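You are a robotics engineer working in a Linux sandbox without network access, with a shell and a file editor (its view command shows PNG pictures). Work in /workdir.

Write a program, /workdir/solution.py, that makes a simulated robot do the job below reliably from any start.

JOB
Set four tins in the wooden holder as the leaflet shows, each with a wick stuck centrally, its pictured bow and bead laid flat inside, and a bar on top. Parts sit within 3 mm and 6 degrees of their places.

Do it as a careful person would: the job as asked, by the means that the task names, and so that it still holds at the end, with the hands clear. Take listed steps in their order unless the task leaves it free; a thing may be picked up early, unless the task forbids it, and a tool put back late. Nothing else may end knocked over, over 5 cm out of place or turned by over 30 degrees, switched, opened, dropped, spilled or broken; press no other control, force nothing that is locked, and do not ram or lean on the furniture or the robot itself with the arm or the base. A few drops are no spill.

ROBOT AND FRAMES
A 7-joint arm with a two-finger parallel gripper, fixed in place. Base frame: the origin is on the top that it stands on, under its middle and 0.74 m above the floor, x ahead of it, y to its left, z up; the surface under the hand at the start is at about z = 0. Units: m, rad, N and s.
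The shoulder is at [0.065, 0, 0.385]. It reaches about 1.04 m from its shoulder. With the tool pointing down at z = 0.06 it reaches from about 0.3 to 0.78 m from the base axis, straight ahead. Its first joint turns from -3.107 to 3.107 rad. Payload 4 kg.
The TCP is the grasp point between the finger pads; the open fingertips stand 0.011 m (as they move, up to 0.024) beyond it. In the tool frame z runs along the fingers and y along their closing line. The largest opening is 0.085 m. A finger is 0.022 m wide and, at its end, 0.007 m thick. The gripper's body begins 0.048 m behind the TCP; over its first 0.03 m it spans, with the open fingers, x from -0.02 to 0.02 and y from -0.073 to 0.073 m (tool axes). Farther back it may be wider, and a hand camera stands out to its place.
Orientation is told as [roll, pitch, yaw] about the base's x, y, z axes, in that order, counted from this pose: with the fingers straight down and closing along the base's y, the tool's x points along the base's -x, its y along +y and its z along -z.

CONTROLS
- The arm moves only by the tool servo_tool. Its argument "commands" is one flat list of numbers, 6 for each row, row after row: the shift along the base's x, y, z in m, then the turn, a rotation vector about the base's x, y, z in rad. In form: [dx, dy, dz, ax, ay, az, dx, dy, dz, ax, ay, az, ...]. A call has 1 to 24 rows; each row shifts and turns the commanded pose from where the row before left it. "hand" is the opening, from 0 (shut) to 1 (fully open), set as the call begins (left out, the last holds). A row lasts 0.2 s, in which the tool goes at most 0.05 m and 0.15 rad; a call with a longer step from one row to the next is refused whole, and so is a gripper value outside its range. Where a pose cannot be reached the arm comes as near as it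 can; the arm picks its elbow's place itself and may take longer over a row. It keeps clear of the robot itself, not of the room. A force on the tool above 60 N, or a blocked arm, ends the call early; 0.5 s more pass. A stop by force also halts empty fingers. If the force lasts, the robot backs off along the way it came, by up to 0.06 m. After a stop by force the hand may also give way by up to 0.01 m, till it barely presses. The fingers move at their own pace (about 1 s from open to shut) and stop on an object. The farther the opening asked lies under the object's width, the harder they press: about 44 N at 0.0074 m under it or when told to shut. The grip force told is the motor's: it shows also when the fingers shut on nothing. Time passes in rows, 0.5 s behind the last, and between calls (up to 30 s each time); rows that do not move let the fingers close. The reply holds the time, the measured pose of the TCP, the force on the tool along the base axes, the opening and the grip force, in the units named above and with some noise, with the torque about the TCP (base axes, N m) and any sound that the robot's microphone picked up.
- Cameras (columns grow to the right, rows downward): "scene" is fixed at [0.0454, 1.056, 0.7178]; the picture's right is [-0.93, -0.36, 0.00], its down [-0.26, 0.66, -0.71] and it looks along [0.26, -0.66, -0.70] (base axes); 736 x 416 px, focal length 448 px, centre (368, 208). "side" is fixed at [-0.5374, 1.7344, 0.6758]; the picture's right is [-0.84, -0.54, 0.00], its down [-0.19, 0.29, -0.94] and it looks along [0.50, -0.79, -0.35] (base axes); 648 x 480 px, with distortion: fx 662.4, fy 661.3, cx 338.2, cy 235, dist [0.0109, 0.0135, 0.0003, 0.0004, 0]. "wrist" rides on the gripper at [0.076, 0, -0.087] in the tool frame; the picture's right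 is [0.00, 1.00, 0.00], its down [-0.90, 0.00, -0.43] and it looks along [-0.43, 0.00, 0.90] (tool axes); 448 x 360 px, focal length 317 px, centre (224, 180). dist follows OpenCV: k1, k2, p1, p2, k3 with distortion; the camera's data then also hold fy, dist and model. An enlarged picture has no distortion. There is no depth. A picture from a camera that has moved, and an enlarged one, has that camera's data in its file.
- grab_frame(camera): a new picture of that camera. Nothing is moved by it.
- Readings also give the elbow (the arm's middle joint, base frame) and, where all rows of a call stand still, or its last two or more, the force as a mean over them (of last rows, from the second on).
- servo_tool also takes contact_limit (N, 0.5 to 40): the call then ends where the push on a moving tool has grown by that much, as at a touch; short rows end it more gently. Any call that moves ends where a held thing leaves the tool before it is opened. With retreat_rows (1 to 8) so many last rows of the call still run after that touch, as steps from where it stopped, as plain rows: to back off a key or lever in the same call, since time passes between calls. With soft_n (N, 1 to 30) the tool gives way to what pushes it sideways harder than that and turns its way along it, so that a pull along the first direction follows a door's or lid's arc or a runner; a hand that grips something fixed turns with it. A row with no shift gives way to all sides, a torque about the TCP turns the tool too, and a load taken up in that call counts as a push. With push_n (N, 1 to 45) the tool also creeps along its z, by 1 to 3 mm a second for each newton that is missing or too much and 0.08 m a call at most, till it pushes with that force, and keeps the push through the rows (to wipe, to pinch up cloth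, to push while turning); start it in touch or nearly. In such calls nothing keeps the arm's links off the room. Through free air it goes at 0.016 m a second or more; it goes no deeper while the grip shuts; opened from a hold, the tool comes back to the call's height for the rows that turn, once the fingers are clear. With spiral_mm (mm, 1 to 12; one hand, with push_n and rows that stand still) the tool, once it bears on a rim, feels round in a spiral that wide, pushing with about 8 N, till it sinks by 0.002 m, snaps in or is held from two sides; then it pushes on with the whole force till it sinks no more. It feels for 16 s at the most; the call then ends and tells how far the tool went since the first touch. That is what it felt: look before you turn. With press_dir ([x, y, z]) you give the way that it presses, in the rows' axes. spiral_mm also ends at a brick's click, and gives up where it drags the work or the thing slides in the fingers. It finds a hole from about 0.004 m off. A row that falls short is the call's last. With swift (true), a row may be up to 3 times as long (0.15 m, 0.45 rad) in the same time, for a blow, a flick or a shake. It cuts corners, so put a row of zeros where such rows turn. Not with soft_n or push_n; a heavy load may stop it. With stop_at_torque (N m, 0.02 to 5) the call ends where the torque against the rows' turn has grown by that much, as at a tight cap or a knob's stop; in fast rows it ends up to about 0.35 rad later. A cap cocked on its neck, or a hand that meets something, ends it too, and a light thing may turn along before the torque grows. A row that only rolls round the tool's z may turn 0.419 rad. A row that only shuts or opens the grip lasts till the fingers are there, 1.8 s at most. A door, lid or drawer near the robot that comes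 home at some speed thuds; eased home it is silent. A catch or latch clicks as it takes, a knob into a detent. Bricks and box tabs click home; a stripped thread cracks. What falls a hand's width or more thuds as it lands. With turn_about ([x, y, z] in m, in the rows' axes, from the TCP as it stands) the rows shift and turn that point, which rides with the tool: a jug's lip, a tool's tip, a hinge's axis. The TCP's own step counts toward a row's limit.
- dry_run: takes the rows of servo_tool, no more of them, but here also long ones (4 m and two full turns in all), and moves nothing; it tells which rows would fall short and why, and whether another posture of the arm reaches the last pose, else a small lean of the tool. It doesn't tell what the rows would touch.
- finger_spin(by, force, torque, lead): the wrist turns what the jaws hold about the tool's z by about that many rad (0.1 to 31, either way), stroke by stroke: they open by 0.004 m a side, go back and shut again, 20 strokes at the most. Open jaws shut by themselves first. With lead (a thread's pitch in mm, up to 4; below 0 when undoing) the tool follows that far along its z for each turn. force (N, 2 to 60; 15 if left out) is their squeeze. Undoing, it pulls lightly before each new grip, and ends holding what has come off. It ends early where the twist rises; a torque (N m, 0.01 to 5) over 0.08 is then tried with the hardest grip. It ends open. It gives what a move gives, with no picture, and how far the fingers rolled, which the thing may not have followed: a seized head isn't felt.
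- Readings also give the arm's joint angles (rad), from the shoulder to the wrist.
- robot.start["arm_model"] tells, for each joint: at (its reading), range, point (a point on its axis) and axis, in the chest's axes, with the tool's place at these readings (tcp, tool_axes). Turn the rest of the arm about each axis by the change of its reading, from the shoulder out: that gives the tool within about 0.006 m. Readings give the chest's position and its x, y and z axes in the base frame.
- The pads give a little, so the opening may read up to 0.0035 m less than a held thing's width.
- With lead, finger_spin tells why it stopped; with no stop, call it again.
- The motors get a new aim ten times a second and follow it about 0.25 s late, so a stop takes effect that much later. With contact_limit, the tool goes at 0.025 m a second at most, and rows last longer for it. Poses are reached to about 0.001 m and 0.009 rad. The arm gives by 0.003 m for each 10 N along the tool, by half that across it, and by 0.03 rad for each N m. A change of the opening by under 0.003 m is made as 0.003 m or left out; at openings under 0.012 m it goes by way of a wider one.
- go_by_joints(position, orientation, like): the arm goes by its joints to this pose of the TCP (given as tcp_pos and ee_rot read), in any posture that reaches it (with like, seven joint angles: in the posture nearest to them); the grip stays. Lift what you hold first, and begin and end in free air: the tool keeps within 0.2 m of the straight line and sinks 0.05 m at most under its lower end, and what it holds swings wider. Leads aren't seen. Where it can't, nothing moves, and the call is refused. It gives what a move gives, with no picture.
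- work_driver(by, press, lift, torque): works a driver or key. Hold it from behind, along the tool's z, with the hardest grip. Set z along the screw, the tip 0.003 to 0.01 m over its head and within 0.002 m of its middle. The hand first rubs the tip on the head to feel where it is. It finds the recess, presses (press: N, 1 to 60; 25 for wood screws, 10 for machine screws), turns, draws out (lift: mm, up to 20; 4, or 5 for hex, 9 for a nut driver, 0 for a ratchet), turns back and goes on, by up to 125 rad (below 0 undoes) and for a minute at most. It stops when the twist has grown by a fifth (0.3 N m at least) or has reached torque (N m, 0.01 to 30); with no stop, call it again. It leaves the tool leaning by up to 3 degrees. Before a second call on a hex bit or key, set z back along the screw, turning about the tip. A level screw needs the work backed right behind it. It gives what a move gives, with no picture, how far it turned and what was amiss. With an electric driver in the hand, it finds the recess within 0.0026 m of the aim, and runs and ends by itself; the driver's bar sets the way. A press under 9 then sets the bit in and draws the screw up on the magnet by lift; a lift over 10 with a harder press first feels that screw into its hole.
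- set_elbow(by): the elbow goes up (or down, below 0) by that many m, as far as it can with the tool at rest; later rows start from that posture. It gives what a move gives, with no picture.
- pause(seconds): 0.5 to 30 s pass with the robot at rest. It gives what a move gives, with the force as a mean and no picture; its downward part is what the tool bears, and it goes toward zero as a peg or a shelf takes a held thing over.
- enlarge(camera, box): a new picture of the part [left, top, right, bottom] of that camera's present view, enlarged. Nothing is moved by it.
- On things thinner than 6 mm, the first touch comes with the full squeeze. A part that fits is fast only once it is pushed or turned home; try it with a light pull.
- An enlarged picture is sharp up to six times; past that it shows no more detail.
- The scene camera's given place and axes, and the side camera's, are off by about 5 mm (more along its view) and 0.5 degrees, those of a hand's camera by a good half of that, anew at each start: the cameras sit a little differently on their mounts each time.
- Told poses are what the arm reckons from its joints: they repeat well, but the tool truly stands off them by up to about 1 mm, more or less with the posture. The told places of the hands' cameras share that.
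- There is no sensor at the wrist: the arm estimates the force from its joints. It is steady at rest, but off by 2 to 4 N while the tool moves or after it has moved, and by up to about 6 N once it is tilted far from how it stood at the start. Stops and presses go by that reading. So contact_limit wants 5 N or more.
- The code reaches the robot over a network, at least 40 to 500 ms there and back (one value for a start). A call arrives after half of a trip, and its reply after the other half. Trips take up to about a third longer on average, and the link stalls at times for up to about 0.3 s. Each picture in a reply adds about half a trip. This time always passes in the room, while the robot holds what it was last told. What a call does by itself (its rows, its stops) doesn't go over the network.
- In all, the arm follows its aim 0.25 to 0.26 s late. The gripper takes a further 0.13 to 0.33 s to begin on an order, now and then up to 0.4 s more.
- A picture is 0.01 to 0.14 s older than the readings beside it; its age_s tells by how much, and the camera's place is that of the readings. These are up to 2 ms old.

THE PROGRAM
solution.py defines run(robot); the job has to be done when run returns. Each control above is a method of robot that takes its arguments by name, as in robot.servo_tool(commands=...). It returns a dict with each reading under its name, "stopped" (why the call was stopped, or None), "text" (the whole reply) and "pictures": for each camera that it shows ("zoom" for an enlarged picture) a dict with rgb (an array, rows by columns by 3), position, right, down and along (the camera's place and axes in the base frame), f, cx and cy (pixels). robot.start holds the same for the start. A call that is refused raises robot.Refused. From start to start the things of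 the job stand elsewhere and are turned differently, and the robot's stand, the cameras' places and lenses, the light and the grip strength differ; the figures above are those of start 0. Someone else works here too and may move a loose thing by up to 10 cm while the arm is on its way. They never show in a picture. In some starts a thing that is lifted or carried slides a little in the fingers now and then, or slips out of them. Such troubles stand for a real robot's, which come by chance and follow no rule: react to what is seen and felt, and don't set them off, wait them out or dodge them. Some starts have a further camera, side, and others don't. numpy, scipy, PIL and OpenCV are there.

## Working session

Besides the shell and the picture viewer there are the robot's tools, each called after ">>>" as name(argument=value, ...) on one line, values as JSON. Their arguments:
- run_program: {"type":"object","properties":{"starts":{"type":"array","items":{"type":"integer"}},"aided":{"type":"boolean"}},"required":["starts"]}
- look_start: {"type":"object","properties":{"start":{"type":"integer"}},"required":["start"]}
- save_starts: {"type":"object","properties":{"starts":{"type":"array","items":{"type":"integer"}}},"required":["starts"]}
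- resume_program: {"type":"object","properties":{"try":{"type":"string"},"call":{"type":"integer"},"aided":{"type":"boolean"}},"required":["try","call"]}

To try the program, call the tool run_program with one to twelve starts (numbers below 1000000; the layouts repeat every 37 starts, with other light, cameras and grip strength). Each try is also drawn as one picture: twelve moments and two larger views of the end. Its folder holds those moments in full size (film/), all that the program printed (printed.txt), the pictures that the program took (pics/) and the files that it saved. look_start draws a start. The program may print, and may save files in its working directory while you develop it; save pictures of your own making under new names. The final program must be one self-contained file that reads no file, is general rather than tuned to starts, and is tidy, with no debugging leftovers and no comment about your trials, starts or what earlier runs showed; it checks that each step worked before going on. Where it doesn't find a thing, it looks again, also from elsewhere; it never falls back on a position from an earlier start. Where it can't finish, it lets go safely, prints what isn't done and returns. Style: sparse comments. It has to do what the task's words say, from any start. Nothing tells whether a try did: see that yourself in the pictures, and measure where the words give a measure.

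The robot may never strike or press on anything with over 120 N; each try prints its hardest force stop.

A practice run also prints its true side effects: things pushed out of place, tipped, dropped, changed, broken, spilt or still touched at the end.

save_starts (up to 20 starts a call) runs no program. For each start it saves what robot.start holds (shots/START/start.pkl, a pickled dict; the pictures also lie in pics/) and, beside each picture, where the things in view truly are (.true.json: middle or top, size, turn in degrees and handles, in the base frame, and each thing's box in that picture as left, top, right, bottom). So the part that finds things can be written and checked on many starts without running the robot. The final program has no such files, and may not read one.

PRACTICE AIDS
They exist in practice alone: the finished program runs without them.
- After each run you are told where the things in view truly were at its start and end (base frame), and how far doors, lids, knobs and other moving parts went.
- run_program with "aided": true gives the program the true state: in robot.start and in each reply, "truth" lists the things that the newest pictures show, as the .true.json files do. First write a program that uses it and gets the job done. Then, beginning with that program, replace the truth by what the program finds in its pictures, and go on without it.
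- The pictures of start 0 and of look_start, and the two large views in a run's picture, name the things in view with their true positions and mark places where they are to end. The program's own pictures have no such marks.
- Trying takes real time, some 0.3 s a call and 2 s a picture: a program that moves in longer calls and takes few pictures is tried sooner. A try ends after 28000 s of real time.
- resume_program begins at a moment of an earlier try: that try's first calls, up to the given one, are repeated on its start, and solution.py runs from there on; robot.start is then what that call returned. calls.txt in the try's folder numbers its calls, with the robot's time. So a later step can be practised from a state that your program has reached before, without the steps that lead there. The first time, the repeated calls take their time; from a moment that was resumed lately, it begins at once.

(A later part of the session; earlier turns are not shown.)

```bash
cd /workdir; sed -n 1,420p src/g_job.py
```

```text
# ---------------------------------------------------------------- the job

# The places along the holder's x, from the middle of a pocket. The wick's tab tilts a bow that lies well over it,
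# so the wick and the bow each give way by a part of what is allowed.
PLACE = {"tin": 0.0, "wick": 0.0, "bow": 0.00935, "bead": -0.0126, "bar": 0.0}
WICK_OUT, BOW_DROP, BOW_OUTMOST, BOW_CLEAR, BEAD_CLEAR = -0.0018, 0.011, 0.0113, 0.0128, 0.0117
BAR_SEAT = TIN_H - 0.002
GOOD_FIT = {"tin": 0.55, "wick": 0.45, "bow": 0.55, "bead": 0.55, "bar": 0.4}
SURE_FIT = 0.8


class Slid(Trouble):
    """The part is still held, but no longer as it was taken."""


class NoGrip(Trouble):
    """The hand cannot get at a part where it lies."""


class Gone(Trouble):
    """A part that was put in its place is not to be seen there."""

    def __init__(self, part):
        super().__init__(f"the {part.kind} is not in its place")
        self.part = part


class Job:
    def __init__(self, robot):
        self.robot, self.arm = robot, Arm(robot)
        self.mount = np.zeros(7)
        self.holder = self.world = None
        self.done = {kind: [None] * 4 for kind in ("tin", "wick", "bow", "bead", "bar")}
        self.play = np.zeros((4, 3))  # how far each tin stands off the middle of its pocket
        self.label_errors = np.zeros((4, 3))  # how far off its place the camera shows each label
        self.bow_back = 0.0078  # how far behind a bow's middle the fingers meet it
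        self.held = self.grip = None
        self.lost = False  # whether things may lie elsewhere than they are known to
        self.ghosts, self.failed_grips, self.surveys = [], [], 0
        self.fetched, self.setbacks, self.redone, self.vain_presses = {}, Counter(), Counter(), Counter()
        self.unchecked, self.jolted = set(), set()  # pockets to look into; pockets whose wick may have come loose

    # ---- looking

    def picture(self):
        return View(self.robot.grab_frame(camera="wrist")["pictures"]["wrist"], self.arm.gap).mounted(self.mount)

    def enlarged(self, box):
        return self.robot.enlarge(camera="wrist", box=[int(round(x)) for x in box])["pictures"]["zoom"]

    def sharp_picture(self):
        h, w = self.robot.start["pictures"]["wrist"]["rgb"].shape[:2]
        tiles = [[self.enlarged([x, y, x + w / 2, y + h / 2]) for x in (0, w / 2)] for y in (0, h / 2)]
        return View(stitch(tiles), self.arm.gap).mounted(self.mount)

    def close_up(self, point, half):
        lens = self.robot.start["pictures"]["wrist"]
        size = np.array(lens["rgb"].shape[1::-1], float)
        d = CAMERA_AXES @ (self.arm.pose.into(point) - CAMERA_AT) - self.mount[:3]
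        reach = size / 2 * np.clip(2 * lens["f"] * half / d[2] / size[1], 1 / 6, 1)
        middle = np.clip([lens["cx"], lens["cy"]] + lens["f"] * d[:2] / d[2], reach, size - reach)
        return View(self.enlarged([*(middle - reach), *(middle + reach)]), self.arm.gap).mounted(self.mount)

    def refit(self, part, views, **options):
        if part.kind == "wick":
            return fit_wick(views, part, **options)
        if part.kind in ("bow", "bead"):
            fit = partial(fit_trinket, views, part, palette=self.world.palette, wicks=self.world.of("wick"))
            seen = fit(BOW_LOBES if part.kind == "bow" else BEAD_LOBES)
            if part.kind == "bow" and seen.score < 0.72 and not self.held:
                on_edge = replace(fit(ON_EDGE_LOBES), flat=False)
                return on_edge if on_edge.score > seen.score + 0.08 else seen
            return seen
        if part.kind == "bar":
            return fit_bar(views, part) if part.flat else self.world.grounded(fit_loose_bar(views, part, self.world.alone(part)))
        return fit_tin(views, part)

    def look_at(self, part, **options):
        """The part as the hand's camera shows it from where the hand is."""
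        view = self.close_up(part.middle, {"tin": 0.038, "wick": 0.034, "bar": 0.046}.get(part.kind, 0.02))
        if self.held and self.held.kind != part.kind:
            view.hide(hull_points(self.in_hand()))
        if part.kind == "wick":
            options = {"lift": 0.0003, "held": self.held is not None, **options}
        return self.refit(part, [view], **options)

    def go_look(self, point, slants, unlike=(), distance=0.205):
        """Takes the camera to the handiest place over a point; gives the level part of its line of sight."""
        clearance, options = self.world.obstacles(), []
        for (rank, slant), side in itertools.product(enumerate(np.radians(slants)), all_round()):
            pose, way = camera_pose(point, distance, side, slant), np.sin(slant) * unit(side)
            if within_reach(pose):
                likeness = sum(3 * ramp(np.linalg.norm(way - other), 0.55, 0.1) for other in unlike)
                options.append((strain(pose) + 0.15 * abs(pose.twist - self.arm.twist) + 0.2 * rank + likeness, pose, way))
        for _, pose, way in sorted(options, key=lambda option: option[0]):
            if clearance(pose, self.arm.gap) > 0.012:
                self.travel(pose)
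                return way
        raise Trouble("there is no place to look from")

    def look_round(self, point, half, count=2):
        """Close-ups of a place from several sides."""
        views, ways = [], []
        for _ in range(count):
            ways.append(self.go_look(point, (-25, 25, -15, 15, 0), ways))
            views.append(self.close_up(point, half))
        return views

    def inspect(self, k):
        """Looks straight down at pocket k and measures what is in it against its label; tells whether the tin holds litter."""
        world, tin, label = self.world, self.done["tin"][k], self.holder.out(LABELS[k], HOLDER_TOP)
        self.arm.open_to(FULL_GAP)
        self.go_look(world.pocket(k) - 0.003 * unit(self.holder.yaw) * bool(self.done["bow"][k]), (0,))
        view = self.close_up(label, 0.036)
        pixel = find_label(view, self.holder, k)
        if pixel is not None:
            self.label_errors[k] = view.ray_to(pixel, HOLDER_TOP) - label
        off, view = self.label_errors[k], self.close_up(tin.middle, 0.034)
        for kind in ("bar", "tin", "wick", "bow", "bead"):
            part, covered = self.done[kind][k] or self.stray(kind, k), self.done["bar"][k] is not None
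            if not part or (covered and kind == "wick"):
                continue
            seen = self.measure(replace(part, foot=part.foot + off, flat=True), self.close_up(part.middle, 0.05) if kind == "bar" else view, tin)
            shift = at_height(seen.foot - off - part.foot, 0.0)
            if not part.placed:
                if seen.score < SURE_FIT or np.linalg.norm(shift) > 0.005 or abs(self.twist_off(seen)) > 0.4:
                    continue
                world.parts = [p for p in world.parts if p.kind != kind or apart(p.foot, seen.foot) > 0.012] + [part]
                part.placed, self.done[kind][k] = True, part
            if seen.score < (SURE_FIT - 0.1 if kind == "bar" else GOOD_FIT[kind]):
                if not (covered and kind in ("bow", "bead")):
                    raise Gone(part)
                part.flat = False
                continue
            if kind == "wick" and self.done["bow"][k] and np.linalg.norm(shift) > 0.0009:
                self.jolted.add(k)
            for rider in [p for p in self.contents(k) if p.kind != "bar"] if part is tin else [part]:
                rider.foot = rider.foot + shift
            part.yaw, part.score, part.flat = seen.yaw, seen.score, seen.flat
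            if kind == "bar":
                view.hide(hull_points(seen))
        self.play[k] = tin.foot - world.pocket(k)
        if np.linalg.norm(self.play[k]) > 0.002:
            raise Gone(tin)
        for part in self.contents(k)[1:] + [bead for bead in world.of("bead", placed=False) if world.tin_at(bead.foot)]:
            view.hide(hull_points(part) + off)
        return gaudy_area(view, tin.foot + off, world.palette) > 50e-6

    def stray(self, kind, k):
        """A part that was lost sight of on its way to or from pocket k, as it would lie there."""
        part = self.fetched.get((kind, k))
        if not part or part in self.world.parts or kind == "wick" or not self.done["wick"][k]:
            return None
        return replace(part, foot=self.aim(kind, k), yaw=self.world.holder.yaw + np.pi / 2 * (kind == "bar"), placed=False)

    def measure(self, part, view, tin):
        """A part of a pocket, from above; a bow or a bead is searched for all over the tin."""
        if part.kind == "wick":
            return fit_tip(view, part)
        seen = self.refit(part, [view])
        if seen.score < 0.75 and part.kind in ("bow", "bead"):
            seen = max(seen, self.refit(spot_near(view, tin.foot, FLOOR_R, part, self.world.palette), [view]), key=lambda fit: fit.score)
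        return replace(seen, flat=sees_through(view, seen)) if part.kind == "bead" else seen

    def overview(self, holder):
        """Pictures of the bench round the holder from well above everything; each call takes others."""
        arm, views = self.arm, []
        arm.open_to(FULL_GAP)
        self.rise(0.31)
        stand = np.vstack([shell(*STAND, 0.02), shell(*POLE, 0.02)])
        frame = Frame(holder.origin, holder.yaw + 0.3 * np.sin(2.0 * self.surveys))
        for row, y in enumerate((-0.32, -0.16, 0.0, 0.16, 0.31)):
            for x in (0.19, 0.0, -0.19)[::1 - 2 * (row % 2)]:
                options = []
                for side, slant in itertools.product(all_round(), np.radians([0, 10, -10, 20, -20, 30, -30])):
                    pose = camera_pose(frame.out([x, y]), 0.41 / np.cos(slant), side, slant)
                    pose = pose.moved(max(0.0, 0.285 - lowest(pose, body_boxes(arm.gap) + finger_boxes(arm.gap))) * UP)
                    over_bench = min(apart(pose.wrist + SHOULDER, p) for p in np.linspace(SHOULDER, holder.origin, 5)) < 0.3
                    if within_reach(pose) and over_bench and apart(pose.p, holder.origin) < 0.42:
                        habit = 0.15 * abs(pose.twist - 0.8 * np.sin(2.5 * self.surveys)) + 0.1 * abs(pose.twist - arm.twist)
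                        options.append((4 * abs(slant) + habit + ramp(arm_slopes(pose)[0], 0.22, 0.08), pose))
                for _, pose in sorted(options, key=lambda option: option[0]):
                    path = sweep(arm.pose, arm.twist, pose)
                    if all(box_gap(p.into(stand), body_boxes(arm.gap)) > 0.03 for p in path[len(path) // 3:]):
                        arm.follow(path)
                        arm.raise_elbow()
                        if arm.wound(0.9):
                            arm.unwind()
                        arm.rest(1)
                        views.append(self.sharp_picture())
                        break
        self.surveys += 1
        return views

    def find_the_holder(self):
        arm, picture = self.arm, self.robot.start["pictures"]["scene"]
        for swing in (0.4, -0.8, 0.0):
            holder, score = find_holder(View(picture), SHOULDER, 0.8, 0.004, np.radians(np.arange(0, 360, 4)))
            if score > 0.72:
                return holder
            self.rise(0.33)
            aside = carried(arm.pose, Part("", SHOULDER), SHOULDER, swing)
            self.check(arm.follow(line(arm.pose, aside)))
            picture = self.robot.grab_frame(camera="scene")["pictures"]["scene"]
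        raise Trouble("the holder was not found")

    def first_look(self):
        """Finds the holder and calibrates the hand's camera on its labels; gives the pictures of the bench."""
        holder = self.find_the_holder()
        for retries in (2, 1, 0):
            views = self.overview(holder)
            matches = [find_holder(view, holder.origin, 0.04, 0.0015, holder.yaw + np.radians(quarter + np.arange(-6, 6.1, 1.5)))
                       for view in showing(views, holder.origin)[:3] for quarter in (0, 90, 180, 270)]
            holder = max([(holder, 0.0)] + matches, key=lambda match: match[1])[0]
            try:
                self.apply(*calibrate(views, holder), views)
                return views
            except Trouble:
                if not retries:
                    raise

    def get_bearings(self):
        """Maps the bench, with the calibration refined from near the holder."""
        views = self.first_look()
        self.world = World(views, self.holder)
        near, clearance = [], self.world.obstacles()
        for twist, slant, distance, aside in ((0, 0, 0.27, 0), (1.3, -0.35, 0.3, 0.03), (2.4, -0.05, 0.25, 0),
                                              (1.2, 0.1, 0.36, -0.09), (0, -0.45, 0.3, 0), (-1.2, 0.1, 0.33, 0.09),
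                                              (-2.4, -0.27, 0.28, 0), (-1.4, 0, 0.24, 0)):
            side = heading(self.holder.origin - SHOULDER) + twist
            pose = camera_pose(Frame(self.holder.origin, side).out([-0.02, aside], HOLDER_TOP), distance, side, slant)
            if within_reach(pose) and clearance(pose, FULL_GAP) > 0.02:
                self.travel(pose)
                near.append(self.picture())
        self.apply(*calibrate(views + near, self.holder), views)
        self.world.map(views)
        self.take_stock(views)
        self.apply(*calibrate(views + near, self.holder, self.feel_level()), views)

    def feel_level(self):
        """The bench's height as the shut fingers feel it on the floors of the empty pockets, or None."""
        arm, rises = self.arm, []
        arm.open_to(0.0)
        for k in range(4):
            pose = self.handiest([pad_on(self.world.pocket(k), tool_axes(side), 0.0) for side in self.holder.yaw + all_round(4)])
            if self.world.obstacles()(pose.moved(0.012 * UP), 0.0) > 0.002:
                self.travel(pose.moved(0.03 * UP))
                self.approach(pose, -UP, 0.006)
                if self.feel(-0.011 * UP) and abs(arm.pose.p[2] - pose.p[2]) < 0.003:
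                    rises.append(arm.pose.p[2] - pose.p[2])
                self.check(arm.shift(0.03 * UP))
        return arm.level + np.median(rises) if rises else None

    def apply(self, mount, holder, views):
        self.mount, self.holder, self.arm.level = mount, holder, mount[6]
        if self.world:
            self.world.holder = holder
        self.arm.note(self.arm.reply)
        for view in views:
            view.mounted(mount)

    def look_again(self):
        """Maps the bench anew. What is not where it was may have fallen there, any side up."""
        world, views = self.world, self.overview(self.holder)
        upright = [part for part in world.parts if part.flat]
        world.map(views)
        self.take_stock(views)
        self.lost = False
        for part in world.parts:
            if part.kind in ("bow", "bead", "bar") and not part.placed:
                part.flat = part.flat and any(other.kind == part.kind and apart(other.foot, part.foot) < 0.002 for other in upright)

    def take_stock(self, views):
        """Lists anew all the parts that are not in their places."""
        world = self.world
        world.parts = [part for part in world.parts if part.placed]
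        area, palette = world.area, world.palette

        def fitted(spots):
            spots = [replace(p, foot=at_height(p.foot, world.floor(p.foot))) for p in spots if not world.cluttered(p.foot)]
            return [self.refit(p, showing(views, p.foot + 0.01 * UP)[:4]) for p in spots[:150]]

        def keep(found, most=4):
            for part in sorted(found, key=lambda part: -part.score):
                others = world.of(part.kind)
                known, disproved = (sum(apart(part.middle, other.middle) < 0.009 for other in group) for group in (others, self.ghosts))
                if part.score > GOOD_FIT[part.kind] and len(others) < most and not known and disproved < 2:
                    world.parts.append(part)

        keep(fitted(spot_tins(views, area, palette)))
        keep(fitted(spot_bars(views, area, palette, world.holder)))
        if len(world.of("wick")) < 4:
            keep([world.grounded(wick) for wick in fitted(spot_standing_wicks(views, area, palette)) if wick.score > 0.55])
        if len(world.of("wick")) < 4:
            keep([fit_lying_wick(showing(views, wick.middle)[:4], wick)
                  for wick in spot_lying_wicks(views, area, palette) if not world.cluttered(wick.middle)])
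        low = spot_trinkets(views, Grid(*area, 0.0008), 0.009, palette)
        high = spot_trinkets(views, Grid(world.holder, 0.12, 0.0008), HOLDER_TOP + 0.006, palette)
        keep(fitted([p for p in low if world.floor(p.foot) < HOLDER_TOP] + [p for p in high if world.floor(p.foot) > TRAY_FLOOR]), most=12)
        missing = [kind for kind in ("bar", "wick") if len(world.of(kind)) < 4]
        near = self.holder_views() if missing else []
        if "bar" in missing:
            fits = [(fit_loose_bar(near, rod), rod.score) for rod in spot_rods(near, "bar", world)]
            keep([replace(bar, score=bar.score * score) for bar, score in fits])
        if "wick" in missing:
            keep([fit_lying_wick(near, rod) for rod in spot_rods(near, "wick", world)])

    def holder_views(self):
        """Sharp pictures of the holder from four sides, with the wicks and bars that are in their places masked."""
        views, ways = [], []
        for _ in range(4):
            ways.append(self.go_look(self.holder.origin + 0.02 * UP, (-20, 20, -12, 12, 0), ways, 0.3))
            views.append(self.sharp_picture())
        for view, part in itertools.product(views, self.world.of("bar", placed=True)):
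            view.hide(hull_points(part))
        for view, part in itertools.product(views, self.world.of("wick", placed=True)):
            view.hide(np.vstack([part.foot + ring(0.002, z, 8) for z in (0.0, WICK_H)]))
        return views

    # ---- moving

    def check(self, stopped):
        if stopped:
            raise Trouble(f"the arm was stopped: {stopped}")

    def load(self):
        if self.held is None:
            return []
        local = self.grip.pose.into(np.vstack([body_points(self.held), self.held.foot]))
        return [(local.min(0), local.max(0))]

    def rise(self, height):
        """Goes up to a height; where the arm meets something, it first comes nearer to its stand."""
        arm = self.arm
        for _ in range(3):
            stopped = arm.shift(max(0.0, height - arm.pose.p[2]) * UP, 0.03)
            if not stopped:
                break
            arm.shift(0.025 * unit(heading(-arm.pose.wrist)), 0.01)
        self.check(stopped)

    def fly(self, goal):
        """Goes to a pose no higher than the things on the way demand."""
        arm, load, clearance = self.arm, self.load(), self.world.obstacles([self.held], berth=0.008)
        for height in np.arange(min(arm.pose.p[2], goal.p[2], 0.33), 0.34, 0.012):
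            up, over = arm.pose.above(height), goal.above(height)
            if all(clearance(pose, arm.gap, load) > 0.007 and lowest(pose, finger_boxes(arm.gap) + load) > 0.012
                   for steps in (1, 3) for pose in sweep(up, arm.twist, over, steps)):
                break
        self.check(arm.follow(line(arm.pose, up) + [up] + sweep(up, arm.twist, over) + [over] + line(over, goal)))
        arm.raise_elbow()

    def travel(self, goal):
        arm, bearing = self.arm, heading(self.world.holder.origin - SHOULDER)
        for _ in range(3):
            if arm.wound():
                self.fly(Pose(at_height(SHOULDER + 0.37 * unit(bearing), 0.2), tool_axes(bearing + np.clip(arm.twist, -2.5, 2.5))))
                self.check(arm.unwind())
            self.fly(goal)
            if arm.at(goal, 0.06, 0.3) and not arm.at(goal, 0.002, 0.015):
                self.check(arm.follow(line(arm.pose, goal)))
            if arm.at(goal, 0.005, 0.05) and not arm.wound():
                break
        if not arm.at(goal, 0.005, 0.05):
            raise Trouble("the arm did not reach its pose")

    def approach(self, goal, way, last=0.008):
        """Goes along `way` to `last` before a pose and lines up with it there."""
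        before = goal.moved(-last * way)
        self.check(self.arm.follow(line(self.arm.pose, before, 0.015)))
        self.check(self.arm.settle(before))

    def close_in(self, goal, way=None):
        """Goes down beside a pose and then sideways into it, to be exact along that way or the holder's x."""
        arm, way = self.arm, -unit(self.holder.yaw) if way is None else way
        for _ in range(5):
            self.check(arm.shift(at_height(goal.p - 0.0016 * way - arm.pose.p, 0.0)))
            self.approach(goal.moved(-0.0016 * way), -UP, 0.0)
            self.check(arm.shift(at_height(goal.p - arm.pose.p, 0.0)))
            if abs((goal.p - arm.pose.p) @ way) < 0.0003 and apart(goal.p, arm.pose.p) < 0.0007:
                break

    def feel(self, by):
        """Goes on gently; tells whether that ended at a touch. A true touch stops the hand twice, or holds it back."""
        arm, way = self.arm, by / np.linalg.norm(by)
        goal, touch = arm.pose.p + by, None
        while arm.shift(by, 0.003, contact_limit=5):
            if self.held and not self.holding():
                raise Trouble(f"the {self.held.kind} slipped out")
            left = (goal - arm.pose.p) @ way
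            if left < 0.0015 or (touch is not None and touch - left < 0.001):
                return True
            by, touch = left * way, left
        left = (goal - arm.pose.p) @ way
        if left > 0.0016:
            self.check(arm.shift(-left * way))
        return left > 0.0016

    def holding(self):
        return abs(self.arm.gap - self.grip.width) < (0.0012 if self.grip.width < 0.01 else 0.0022)

    # ---- taking

    def aim(self, kind, k):
        """Where a part is to go in pocket k: halfway between what the pocket and what the tin ask for."""
        if kind == "tin":
            return self.world.pocket(k)
        tin = self.done["tin"][k]
        frame, floor = Frame(tin.foot - self.play[k] / 2, self.world.holder.yaw), tin.foot[2] + TIN_FLOOR
        if kind == "wick":
            return frame.out([frame.into(tin.foot)[0] + WICK_OUT, 0], floor)
        x, y = frame.into(self.done["wick"][k].foot)
        if kind == "bar":
            return frame.out([max(0.7 * x, -0.0015), y], tin.foot[2] + BAR_SEAT)
        if kind == "bead":
            return frame.out([min(x - BEAD_CLEAR, -0.012), frame.into(tin.foot)[1]], floor)
        return frame.out([min(x + BOW_CLEAR, BOW_OUTMOST), y / 2], floor)

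    def places(self, part, grip, k):
        """How the part may end in pocket k, as (foot, yaw)."""
```

```bash
cd /workdir; sed -n 420,830p src/g_job.py
```

```text
        """How the part may end in pocket k, as (foot, yaw)."""
        yaws = {"tin": all_round(), "bow": [0.0], "bar": [np.pi / 2, -np.pi / 2],
                "wick": part.yaw - heading(grip.pose.axes[:, 0]) + np.array([np.pi / 2, -np.pi / 2]),
                "bead": [part.yaw - heading(grip.pose.p - part.foot)]}[part.kind]
        return [(self.aim(part.kind, k), self.world.holder.yaw + yaw) for yaw in yaws]

    def best_pose(self, part, grip, places, skip=()):
        """The easiest of the poses that bring the part to one of the places, with its cost and place."""
        clearance, best = self.world.obstacles([part, *skip]), (np.inf, None, None)
        poses = [(carried(grip.pose, part, *place), place) for place in places]
        for pose, place in sorted(poses, key=lambda option: strain(option[0])):
            if strain(pose) < best[0] and within_reach(pose) and within_reach(pose.moved(0.06 * UP)):
                rises = (0.012, 0.03) if part.kind != "tin" and self.world.on_holder(place[0]) else (0, 0.025)
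                cost = strain(pose) + risk(min(clearance(pose.moved(rise * UP), grip.wide) for rise in rises))
                best = min(best, (cost, pose, place), key=lambda option: option[0])
        return best

    def sight(self, k):
        """Looks at the tin of pocket k from where the hand is; what is in the tin goes with it."""
        tin = self.done["tin"][k]
        before = tin.foot
        self.update(tin, self.look_at(tin))
        for part in self.contents(k)[1:]:
            part.foot = part.foot + tin.foot - before
        return tin

    def contents(self, k):
        return [parts[k] for parts in self.done.values() if parts[k]]

    def plan(self, parts, k):
        """The part and grip that promise the safest way to pocket k; with k None, to anywhere."""
        def misgiving(pose):
            return sum(np.linalg.norm(pose.p - failed.p) < 0.008 and np.linalg.norm(pose.axes - failed.axes) < 0.6
                       for failed in self.failed_grips)

        options = [(grip.cost + strain(grip.pose) + (0 if grip.direct else 2) + misgiving(grip.pose), part, grip)
                   for part in parts for grip in GRIPS[part.kind](part, self.world)
                   if within_reach(grip.pose) and within_reach(grip.hover)]
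        clearances, rated = {part: self.world.obstacles([part]) for part in parts}, []
        for cost, part, grip in sorted(options, key=lambda option: option[0]):
            if len(rated) >= 4 and cost > sorted(option[0] for option in rated)[3]:
                break
            lifted = 0.004 * (part.lying and not grip.rights)
            cost += risk(min(clearances[part](grip.pose.backed(back), grip.wide) for back in (lifted, 0.02, 0.04, 0.065)))
            if grip.direct and k is not None:
                placing = self.best_pose(part, grip, self.places(part, grip, k), self.contents(k))[0]
                grip.direct = placing < 4
                cost += placing if grip.direct else 2
            rated.append((cost, part, grip))
        for cost, part, grip in sorted(rated, key=lambda option: option[0])[:12]:
            if cost < 14 and self.arm.can_follow(sweep(self.arm.pose, self.arm.twist, grip.hover)[::2] + [grip.hover, grip.pose]):
                return part, grip
        raise NoGrip(f"there is no way to take a {parts[0].kind}")

    def update(self, part, seen):
        if seen.score < GOOD_FIT[part.kind]:
            self.ghosts.append(replace(part))
            raise Trouble(f"a {part.kind} is not where it was")
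        part.foot, part.yaw, part.axis, part.score, part.flat = seen.foot, seen.yaw, seen.axis, seen.score, seen.flat

    def take(self, parts, k):
        arm = self.arm
        part, grip = self.plan(parts, k)
        if part.lying:
            self.update(part, fit_lying_wick(self.look_round(part.middle, 0.06), part))
            part, grip = self.plan([part], k)
        for _ in range(3):
            arm.open_to(grip.wide)
            self.travel(grip.hover)
            if not part.flat and part.kind != "bead":
                break
            planned = replace(part)
            self.update(part, self.look_at(part))
            grip.pose = carried(grip.pose, planned, at_height(part.foot, planned.foot[2]), part.yaw)
            if apart(part.foot, planned.foot) < 0.003 and abs(wrap(part.yaw - planned.yaw)) < 0.12:
                break
            part, grip = self.plan([part], k)
        else:
            raise Trouble(f"a {part.kind} does not hold still")
        way = grip.pose.axes[:, 2]
        self.failed_grips.append(grip.pose)
        self.approach(grip.pose, way, {"tin": 0.02, "wick": 0.012 if part.lying else 0.026}.get(part.kind, 0.014))
        touched = self.feel(grip.pose.p - arm.pose.p)
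        if part.lying and grip.pose.into(part.middle)[2] > 0 and not touched and lowest(grip.pose, finger_boxes(0.0023)) < self.world.floor(part.middle) + 0.001:
            touched = self.feel(-0.002 * UP)
        if touched and arm.pose.p[2] - grip.pose.p[2] > 0.003:
            arm.shift(-0.05 * way)
            raise Trouble(f"something is in the way of a {part.kind}")
        self.check(arm.shift(0.0005 * UP) if touched else arm.settle(grip.pose))
        arm.open_to(grip.squeeze)
        arm.rest(2)
        self.held, self.grip = part, grip
        if abs(arm.gap - grip.width) < grip.doubt:
            grip.width = arm.gap
        if not self.holding():
            self.let_go()
            raise Trouble(f"the grip on a {part.kind} failed")
        grip.pose = arm.pose
        self.lift(part)
        self.failed_grips.pop()

    def lift(self, part):
        arm, world = self.arm, self.world
        if part.kind == "wick" and not part.lying and world.tin_at(part.foot):
            # Its glue holds the tin's weight, but gives way to a shove.
            for by in (0.0005 * UP, -0.0045 * unit(self.holder.yaw), 0.0035 * unit(self.holder.yaw)):
                self.check(arm.shift(by, 0.002))
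        elif part.kind == "wick" and not part.lying and part.foot[2] == POCKET_FLOOR:
            # Near the pocket's wall the tab would catch under it.
            inward = min((world.pocket(k) - part.foot for k in range(4)), key=np.linalg.norm)
            self.check(arm.shift(normal(inward) * max(0.0, np.linalg.norm(inward) - 0.012), 0.003))
        self.check(arm.shift(0.012 * UP, 0.006))
        self.check(arm.shift(0.03 * (UP if world.on_holder(part.middle) else -arm.pose.axes[:, 2]), 0.015))
        if not self.holding():
            raise Trouble(f"the {part.kind} slipped out")

    def in_hand(self):
        """Where the held part would be if it had stayed as it was taken."""
        part, spin = self.held, self.arm.pose.axes @ self.grip.pose.axes.T
        return replace(part, foot=self.arm.pose.out(self.grip.pose.into(part.foot)), axis=spin @ part.axis,
                       yaw=heading(spin @ unit(part.yaw)))

    def line_up(self, foot, yaw=None):
        """Looks at the held part; gives the pose that brings it to its place."""
        expected = self.in_hand()
        seen = self.look_at(expected)
        if not self.holding():
            raise Trouble(f"the {seen.kind} slipped out")
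        slack = 0.002 if seen.kind in ("bow", "bead") else 0.004
        if seen.score < 0.8 * GOOD_FIT[seen.kind] or apart(seen.foot, expected.foot) > slack:
            raise Slid(f"the {seen.kind} has slid in the fingers")
        return carried(self.arm.pose, replace(seen, foot=at_height(seen.foot, expected.foot[2])), foot,
                       seen.yaw if yaw is None else yaw)

    def release(self, by):
        """Opens the fingers by so much, and by more if they stay on the part."""
        arm, before = self.arm, self.arm.gap
        self.held = None
        for extra in (0.0, 0.0015, 0.003):
            arm.open_to(before + by + extra)
            arm.rest(1)
            if arm.gap > min(before + 0.002, FULL_GAP - 0.001):
                break

    def let_go(self, by=None):
        """Opens the fingers, unless they are empty, and draws them back."""
        if self.arm.gap > self.grip.squeeze + 0.0004:
            self.release(by or max(self.grip.wide - self.grip.width, 0.004))
        self.held = None
        self.check(self.arm.shift(-0.065 * self.arm.pose.axes[:, 2], 0.012))

    # ---- putting down

    def free_spots(self, part):
        """Bare places on the bench with room all round, the handiest first."""
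        world = self.world
        spots = world.holder.out(lattice((-0.3, -0.3), (0.3, 0.3), 0.02))
        room = cKDTree(world.others(part)[:, :2]).query(spots[:, :2])[0] - (0.01 if part.kind == "bead" else 0.03)
        out = np.linalg.norm((spots - SHOULDER)[:, :2], axis=1)
        costs = (4 * ramp(room, 0.07 if part.lying else 0.045, 0.01) + 10 * np.maximum(abs(out - 0.47) - 0.1, 0)
                 + 2 * np.linalg.norm(spots - part.foot, axis=1) + np.linalg.norm(spots - world.holder.origin, axis=1))
        return [spots[k] for k in np.argsort(costs) if room[k] > 0.012 and not world.cluttered(spots[k])
                and world.floor(spots[k]) == 0]

    def park(self):
        """Sets the held part down on the bench, where it can be taken in a better grip."""
        arm, part, grip = self.arm, self.held, self.grip
        goal, height = part, 0.0
        if grip.rights:
            spin, pivot = righting(part), part.foot if part.lying else part.middle
            grip = replace(grip, pose=Pose(pivot + spin @ (grip.pose.p - pivot), spin @ grip.pose.axes))
            goal = replace(part, axis=UP.copy())
            if not part.lying:
                under = min(lowest(grip.pose, finger_boxes(grip.width)), lowest(grip.pose, body_boxes(grip.wide)) - 0.004)
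                height = max(0.001, part.foot[2] - under)
        elif part.lying:
            height = max(TAB_R, part.foot[2] - lowest(grip.pose, finger_boxes(grip.width)))
        best = (np.inf, None, None)
        for rank, spot in enumerate(self.free_spots(part)[:40:3]):
            places = [(at_height(spot - goal.lying * WICK_H / 2 * unit(a), height + 0.0007), a) for a in all_round(12)]
            if goal.lying or (part.kind in ("bow", "bar") and not grip.rights):
                places = [place for place in places if self.handy(laid(goal, *place), part, well=True)]
            cost, pose, place = self.best_pose(goal, grip, places, [part])
            best = min(best, (cost + 0.05 * rank, pose, place), key=lambda option: option[0])
            if best[0] < 0.3 + 0.05 * rank:
                break
        if best[0] > 4:
            raise Trouble(f"there is no room to set a {part.kind} down")
        _, pose, (foot, yaw) = best
        self.travel(pose.moved(0.025 * UP))
        self.approach(pose, -UP, 0.01)
        self.feel(pose.p - (0.003 if part.kind == "bead" else 0) * UP - arm.pose.p)
        part.flat = part.flat and part.kind != "bead"
        rests = laid(goal, foot + 0.022 * (part.kind == "bow" and grip.rights) * unit(yaw), yaw)
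        part.foot, part.yaw, part.axis = rests.foot, yaw, rests.axis
        self.let_go()

    def handy(self, part, itself, well=False):
        """Whether a part that lay so could be taken at all, or well in the grip that it needs next."""
        clearance = self.world.obstacles([itself])
        return any(within_reach(grip.pose) and within_reach(grip.hover)
                   and (not well or ((grip.direct or grip.rights) and strain(grip.pose) < (0.3 if part.flat else 0.9)))
                   and min(clearance(p, grip.wide) for p in (grip.pose.backed(0.004 * (not well)), grip.hover)) > 0.004 * well
                   for grip in GRIPS[part.kind](part, self.world))

    def carry_over(self, k, rise):
        """Brings the held part above its place in pocket k; gives that place."""
        _, pose, place = self.best_pose(self.held, self.grip, self.places(self.held, self.grip, k), self.contents(k))
        if pose is None:
            raise Slid(f"the {self.held.kind} cannot reach its place in this grip")
        self.travel(pose.moved(rise * UP))
        return place

    def touch_down(self, k):
        """Sets the held wick on the tin's floor until it is seen to stand in its place there."""
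        arm, tin = self.arm, self.sight(k)
        goal = self.line_up(self.aim("wick", k))
        level = goal.p[2]
        for attempt in range(5):
            self.close_in(goal.moved(0.003 * UP))
            if not self.feel(-0.009 * UP) or abs(arm.pose.p[2] - level) > 0.005:
                raise Slid("the wick does not meet the tin's floor where it should")
            self.sight(k)
            aim = self.aim("wick", k)
            seen = self.look_at(replace(self.in_hand(), foot=at_height(self.in_hand().foot, aim[2])))
            if seen.score < 0.36:
                raise Slid("the wick has slid in the fingers")
            if inside(Frame(aim, self.world.holder.yaw).into(seen.foot), np.array([0.0003, 0.0006]) * (1 + attempt / 4)):
                break
            goal = arm.pose.moved(at_height(aim - seen.foot, 0.0))
            if attempt < 4:
                self.check(arm.shift(0.002 * UP))
        if arm.pose.p[2] > level + 0.0015 and not self.done["bow"][k]:
            raise Gone(tin)  # it stands on the pocket's edge
        return at_height(seen.foot, aim[2])

    def put_tin(self, k):
        foot, _ = self.carry_over(k, 0.02)
        self.seat(self.line_up(foot))
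        return foot, 0.0

    def seat(self, goal):
        """Lowers the held tin into its pocket and lets go."""
        self.approach(goal, -UP, 0.011)
        self.feel(goal.p - 0.002 * UP - self.arm.pose.p)
        if self.arm.pose.p[2] > goal.p[2] + 0.003:
            raise Slid("the tin does not go into its pocket")
        self.let_go(0.01)

    def put_wick(self, k):
        """A wick that is held the least bit askew does not stick; it is then let stand, to be pressed from above."""
        self.carry_over(k, 0.035)
        self.jolted.discard(k)
        try:
            foot = self.touch_down(k)
            self.press(0.002)
            if not self.lifts_tin(k):
                foot = self.touch_down(k)
                self.jolted.add(k)
        except Trouble:
            foot = at_height(self.in_hand().foot, self.aim("wick", k)[2])
            if not self.holding() or not self.lifts_tin(k):
                raise
        self.let_go(0.012)
        return foot, 0.0

    def press(self, depth):
        self.check(self.arm.shift(-depth * UP, 0.001))
        self.arm.rest(12)
        self.check(self.arm.shift(max(0.0, depth - 0.0015) * UP, 0.002))

    def lifts_tin(self, k, height=0.011):
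        """Lifts the held wick a little; if the tin comes up with it, lowers that again."""
        arm, tin, low = self.arm, self.done["tin"][k], self.arm.pose
        self.check(arm.shift(height * UP, 0.002))
        view, merits = [self.close_up(tin.middle, 0.042)], []
        for by in (arm.pose.p - low.p, 0.0):
            seen = fit_rim(view, replace(tin, foot=tin.foot + by), (0.002, 0.001))
            merits.append(seen.score - apart(seen.foot, tin.foot + by) / 0.005)
        if merits[0] > merits[1]:
            self.check(arm.shift(low.p + 0.11 * height * UP - arm.pose.p, 0.002))
        return merits[0] > merits[1]

    def put_bow(self, k):
        """The fingers straddle the wick and drop the bow from as low as they fit into the tin."""
        arm = self.arm
        _, yaw = self.carry_over(k, 0.064)
        tin = self.sight(k)
        foot = Frame(tin.foot, yaw).out([BOW_DROP, 0], tin.foot[2] + TIN_FLOOR)
        goal = self.line_up(foot + 0.0108 * UP, yaw)
        self.approach(goal, -UP, 0.056)
        self.approach(goal, -UP, 0.018)
        if self.feel(goal.p - arm.pose.p) and arm.pose.p[2] > goal.p[2] + 0.004:
            raise Slid("the bow does not go into the tin")
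        bow = self.held
        for by in (0.003, 0.0045):
            self.release(by)
            arm.open_to(0.016)
            if arm.gap < 0.02:
                break
            self.check(arm.shift(0.002 * UP))
        self.check(arm.shift(0.065 * UP, 0.012))
        if arm.gap > 0.02:
            self.held = bow
            raise Slid("the bow has stayed in the fingers")
        return foot, yaw

    def put_bead(self, k):
        """The fingers stay just above the bow. With the tin's wall close behind them, they open by the least they can."""
        arm = self.arm
        self.carry_over(k, 0.064)
        self.sight(k)
        foot = self.aim("bead", k)
        goal = self.line_up(foot + 0.001 * UP)
        over_bow = BOW_H + 0.0012 + 0.0005 * bool(self.tilt(self.done["bow"][k], k))
        self.close_in(goal.above(foot[2] + over_bow + tip_reach(arm.gap)))
        if not self.holding():
            raise Trouble("the bead slipped out")
        self.release(0.004)
        self.check(arm.shift(0.0055 * UP + 0.0005 * unit(self.world.holder.yaw), 0.002))
        arm.open_to(arm.gap - 0.0036)  # lest they wedge in the tin and lift it
        self.check(arm.shift(0.065 * UP, 0.008))
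        return foot, 0.0

    def put_bar(self, k):
        """The least push on the tin would set its bead rolling, so the bar is let go just above the rim."""
        arm, wick = self.arm, self.done["wick"][k]
        _, yaw = self.carry_over(k, 0.042)
        self.sight(k)
        foot = self.aim("bar", k)
        goal = self.line_up(foot + 0.0022 * UP, yaw)
        self.close_in(goal.moved((wick.foot[2] + WICK_H + 0.001 - foot[2]) * UP))
        if self.feel((goal.p[2] - arm.pose.p[2]) * UP) and arm.pose.p[2] > goal.p[2] + 0.003:
            self.check(arm.shift(0.035 * UP))
            raise Slid("the bar does not go over the wick")
        if apart(goal.p, arm.pose.p) > 0.0005:
            self.check(arm.shift(0.7 * at_height(goal.p - arm.pose.p, 0.0)))
        self.let_go(0.004)
        return foot, yaw

    # ---- checking and correcting

    def twist_off(self, part):
        """How far a part is turned from its place."""
        yaw = part.yaw - self.world.holder.yaw
        return {"bow": wrap(yaw), "bar": wrap(2 * yaw - np.pi) / 2}.get(part.kind, 0.0)

    def tilt(self, part, k):
        """How far the wick's tab may tilt a bow whose tails lie on it."""
        wick = self.done["wick"][k]
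        out = apart(part.foot, wick.foot) if wick and part.kind == "bow" else np.inf
        return 0.00105 / (min(out, BOW_CLEAR) - 0.0013) if out < BOW_CLEAR + 0.0003 else 0.0

    def skew(self, part, k):
        """The share of the allowed angle that a part is off."""
        return np.hypot(self.twist_off(part), self.tilt(part, k)) / np.radians(6)

    def offset(self, part, k):
        """The share of the allowed distance that a part is off its place, by the pocket or by the tin."""
        place = self.done["tin"][k].foot + PLACE[part.kind] * unit(self.world.holder.yaw)
        off = max(apart(part.foot, place), apart(part.foot, place - self.play[k]))
        return np.hypot(off, 0.0013 * (part.kind == "bow")) / 0.003

    def misfit(self, part, k):
        return max(self.offset(part, k), self.skew(part, k)) if part.flat else np.inf

    def handiest(self, poses):
        return min(poses, key=lambda pose: strain(pose) + 0.05 * abs(pose.twist - self.arm.twist) + 9 * (not within_reach(pose)))

    def push(self, k):
        """Shoves a bow outward with the edges of the fingers, astride the wick and just above its tab."""
        arm, bow, wick, way = self.arm, self.done["bow"][k], self.done["wick"][k], unit(self.holder.yaw)

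        def behind(foot, axes):
            spot = wick.foot + ((foot - wick.foot) @ way - self.bow_back) * way + 0.003 * UP
            return pad_on(spot, axes, 0.007, PAD_HALF * np.sign(axes[:, 0] @ way))

        axes = self.handiest([behind(bow.foot, pitched(self.holder.yaw + flip, lean)) for flip, lean in ((0, -15), (np.pi, 15))]).axes
        arm.open_to(0.007)
        self.travel(behind(bow.foot, axes).moved(0.06 * UP))
        tin = self.sight(k)
        aim, start = self.aim("bow", k), behind(bow.foot - 0.0014 * way, axes)
        was, reached, goal = (bow.foot - tin.foot) @ way, -np.inf, behind(aim, axes).p
        self.approach(start, -UP, 0.012)
        self.feel(start.p - arm.pose.p)
        for _ in range(6 if arm.pose.p[2] < start.p[2] + 0.001 else 0):
            # The joints stick and jump, so each shove is aimed a little short.
            self.check(arm.shift(((goal - arm.pose.p) @ way - 0.0003) * way))
            reached = max(reached, (arm.pose.p - goal) @ way)
            self.check(arm.shift(-0.0016 * way))
            if reached > -0.0002:
                break
        self.check(arm.shift(0.06 * UP, 0.012))
        expected = max(was, (aim - tin.foot) @ way + reached)
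        bow.foot = bow.foot + (expected - was) * way
        self.inspect(k)
        if expected > was:
            lies = (bow.foot - tin.foot) @ way
            self.bow_back += np.clip((0.5 if lies > was + 0.0003 else 1.0) * (lies - expected), -0.0005, 0.0005)

    def drag(self, k):
        """Presses the fingertips on the bow, astride the wick, and draws it toward its place."""
        arm, bow, wick = self.arm, self.done["bow"][k], self.done["wick"][k]
        shift = at_height(self.aim("bow", k) - bow.foot, 0.0)
        way = shift / np.linalg.norm(shift)
        slips_off_tab = 0.0005 * (apart(bow.foot, wick.foot) < 0.0122 and shift @ way > 0.0012)
        shift, spin = way * min(0.004, shift @ way - slips_off_tab), np.clip(-self.twist_off(bow), -0.25, 0.25)
        along = heading(bow.foot + shift / 2 - wick.foot) - spin / 2
        spot = bow.foot + 0.0055 * unit(along) + (BOW_H - 0.0002) * UP
        start = self.handiest([pad_on(spot, tool_axes(along + flip), 0.0105, edge) for flip, edge in ((0, PAD_HALF), (np.pi, -PAD_HALF))])
        arm.open_to(0.0105)
```

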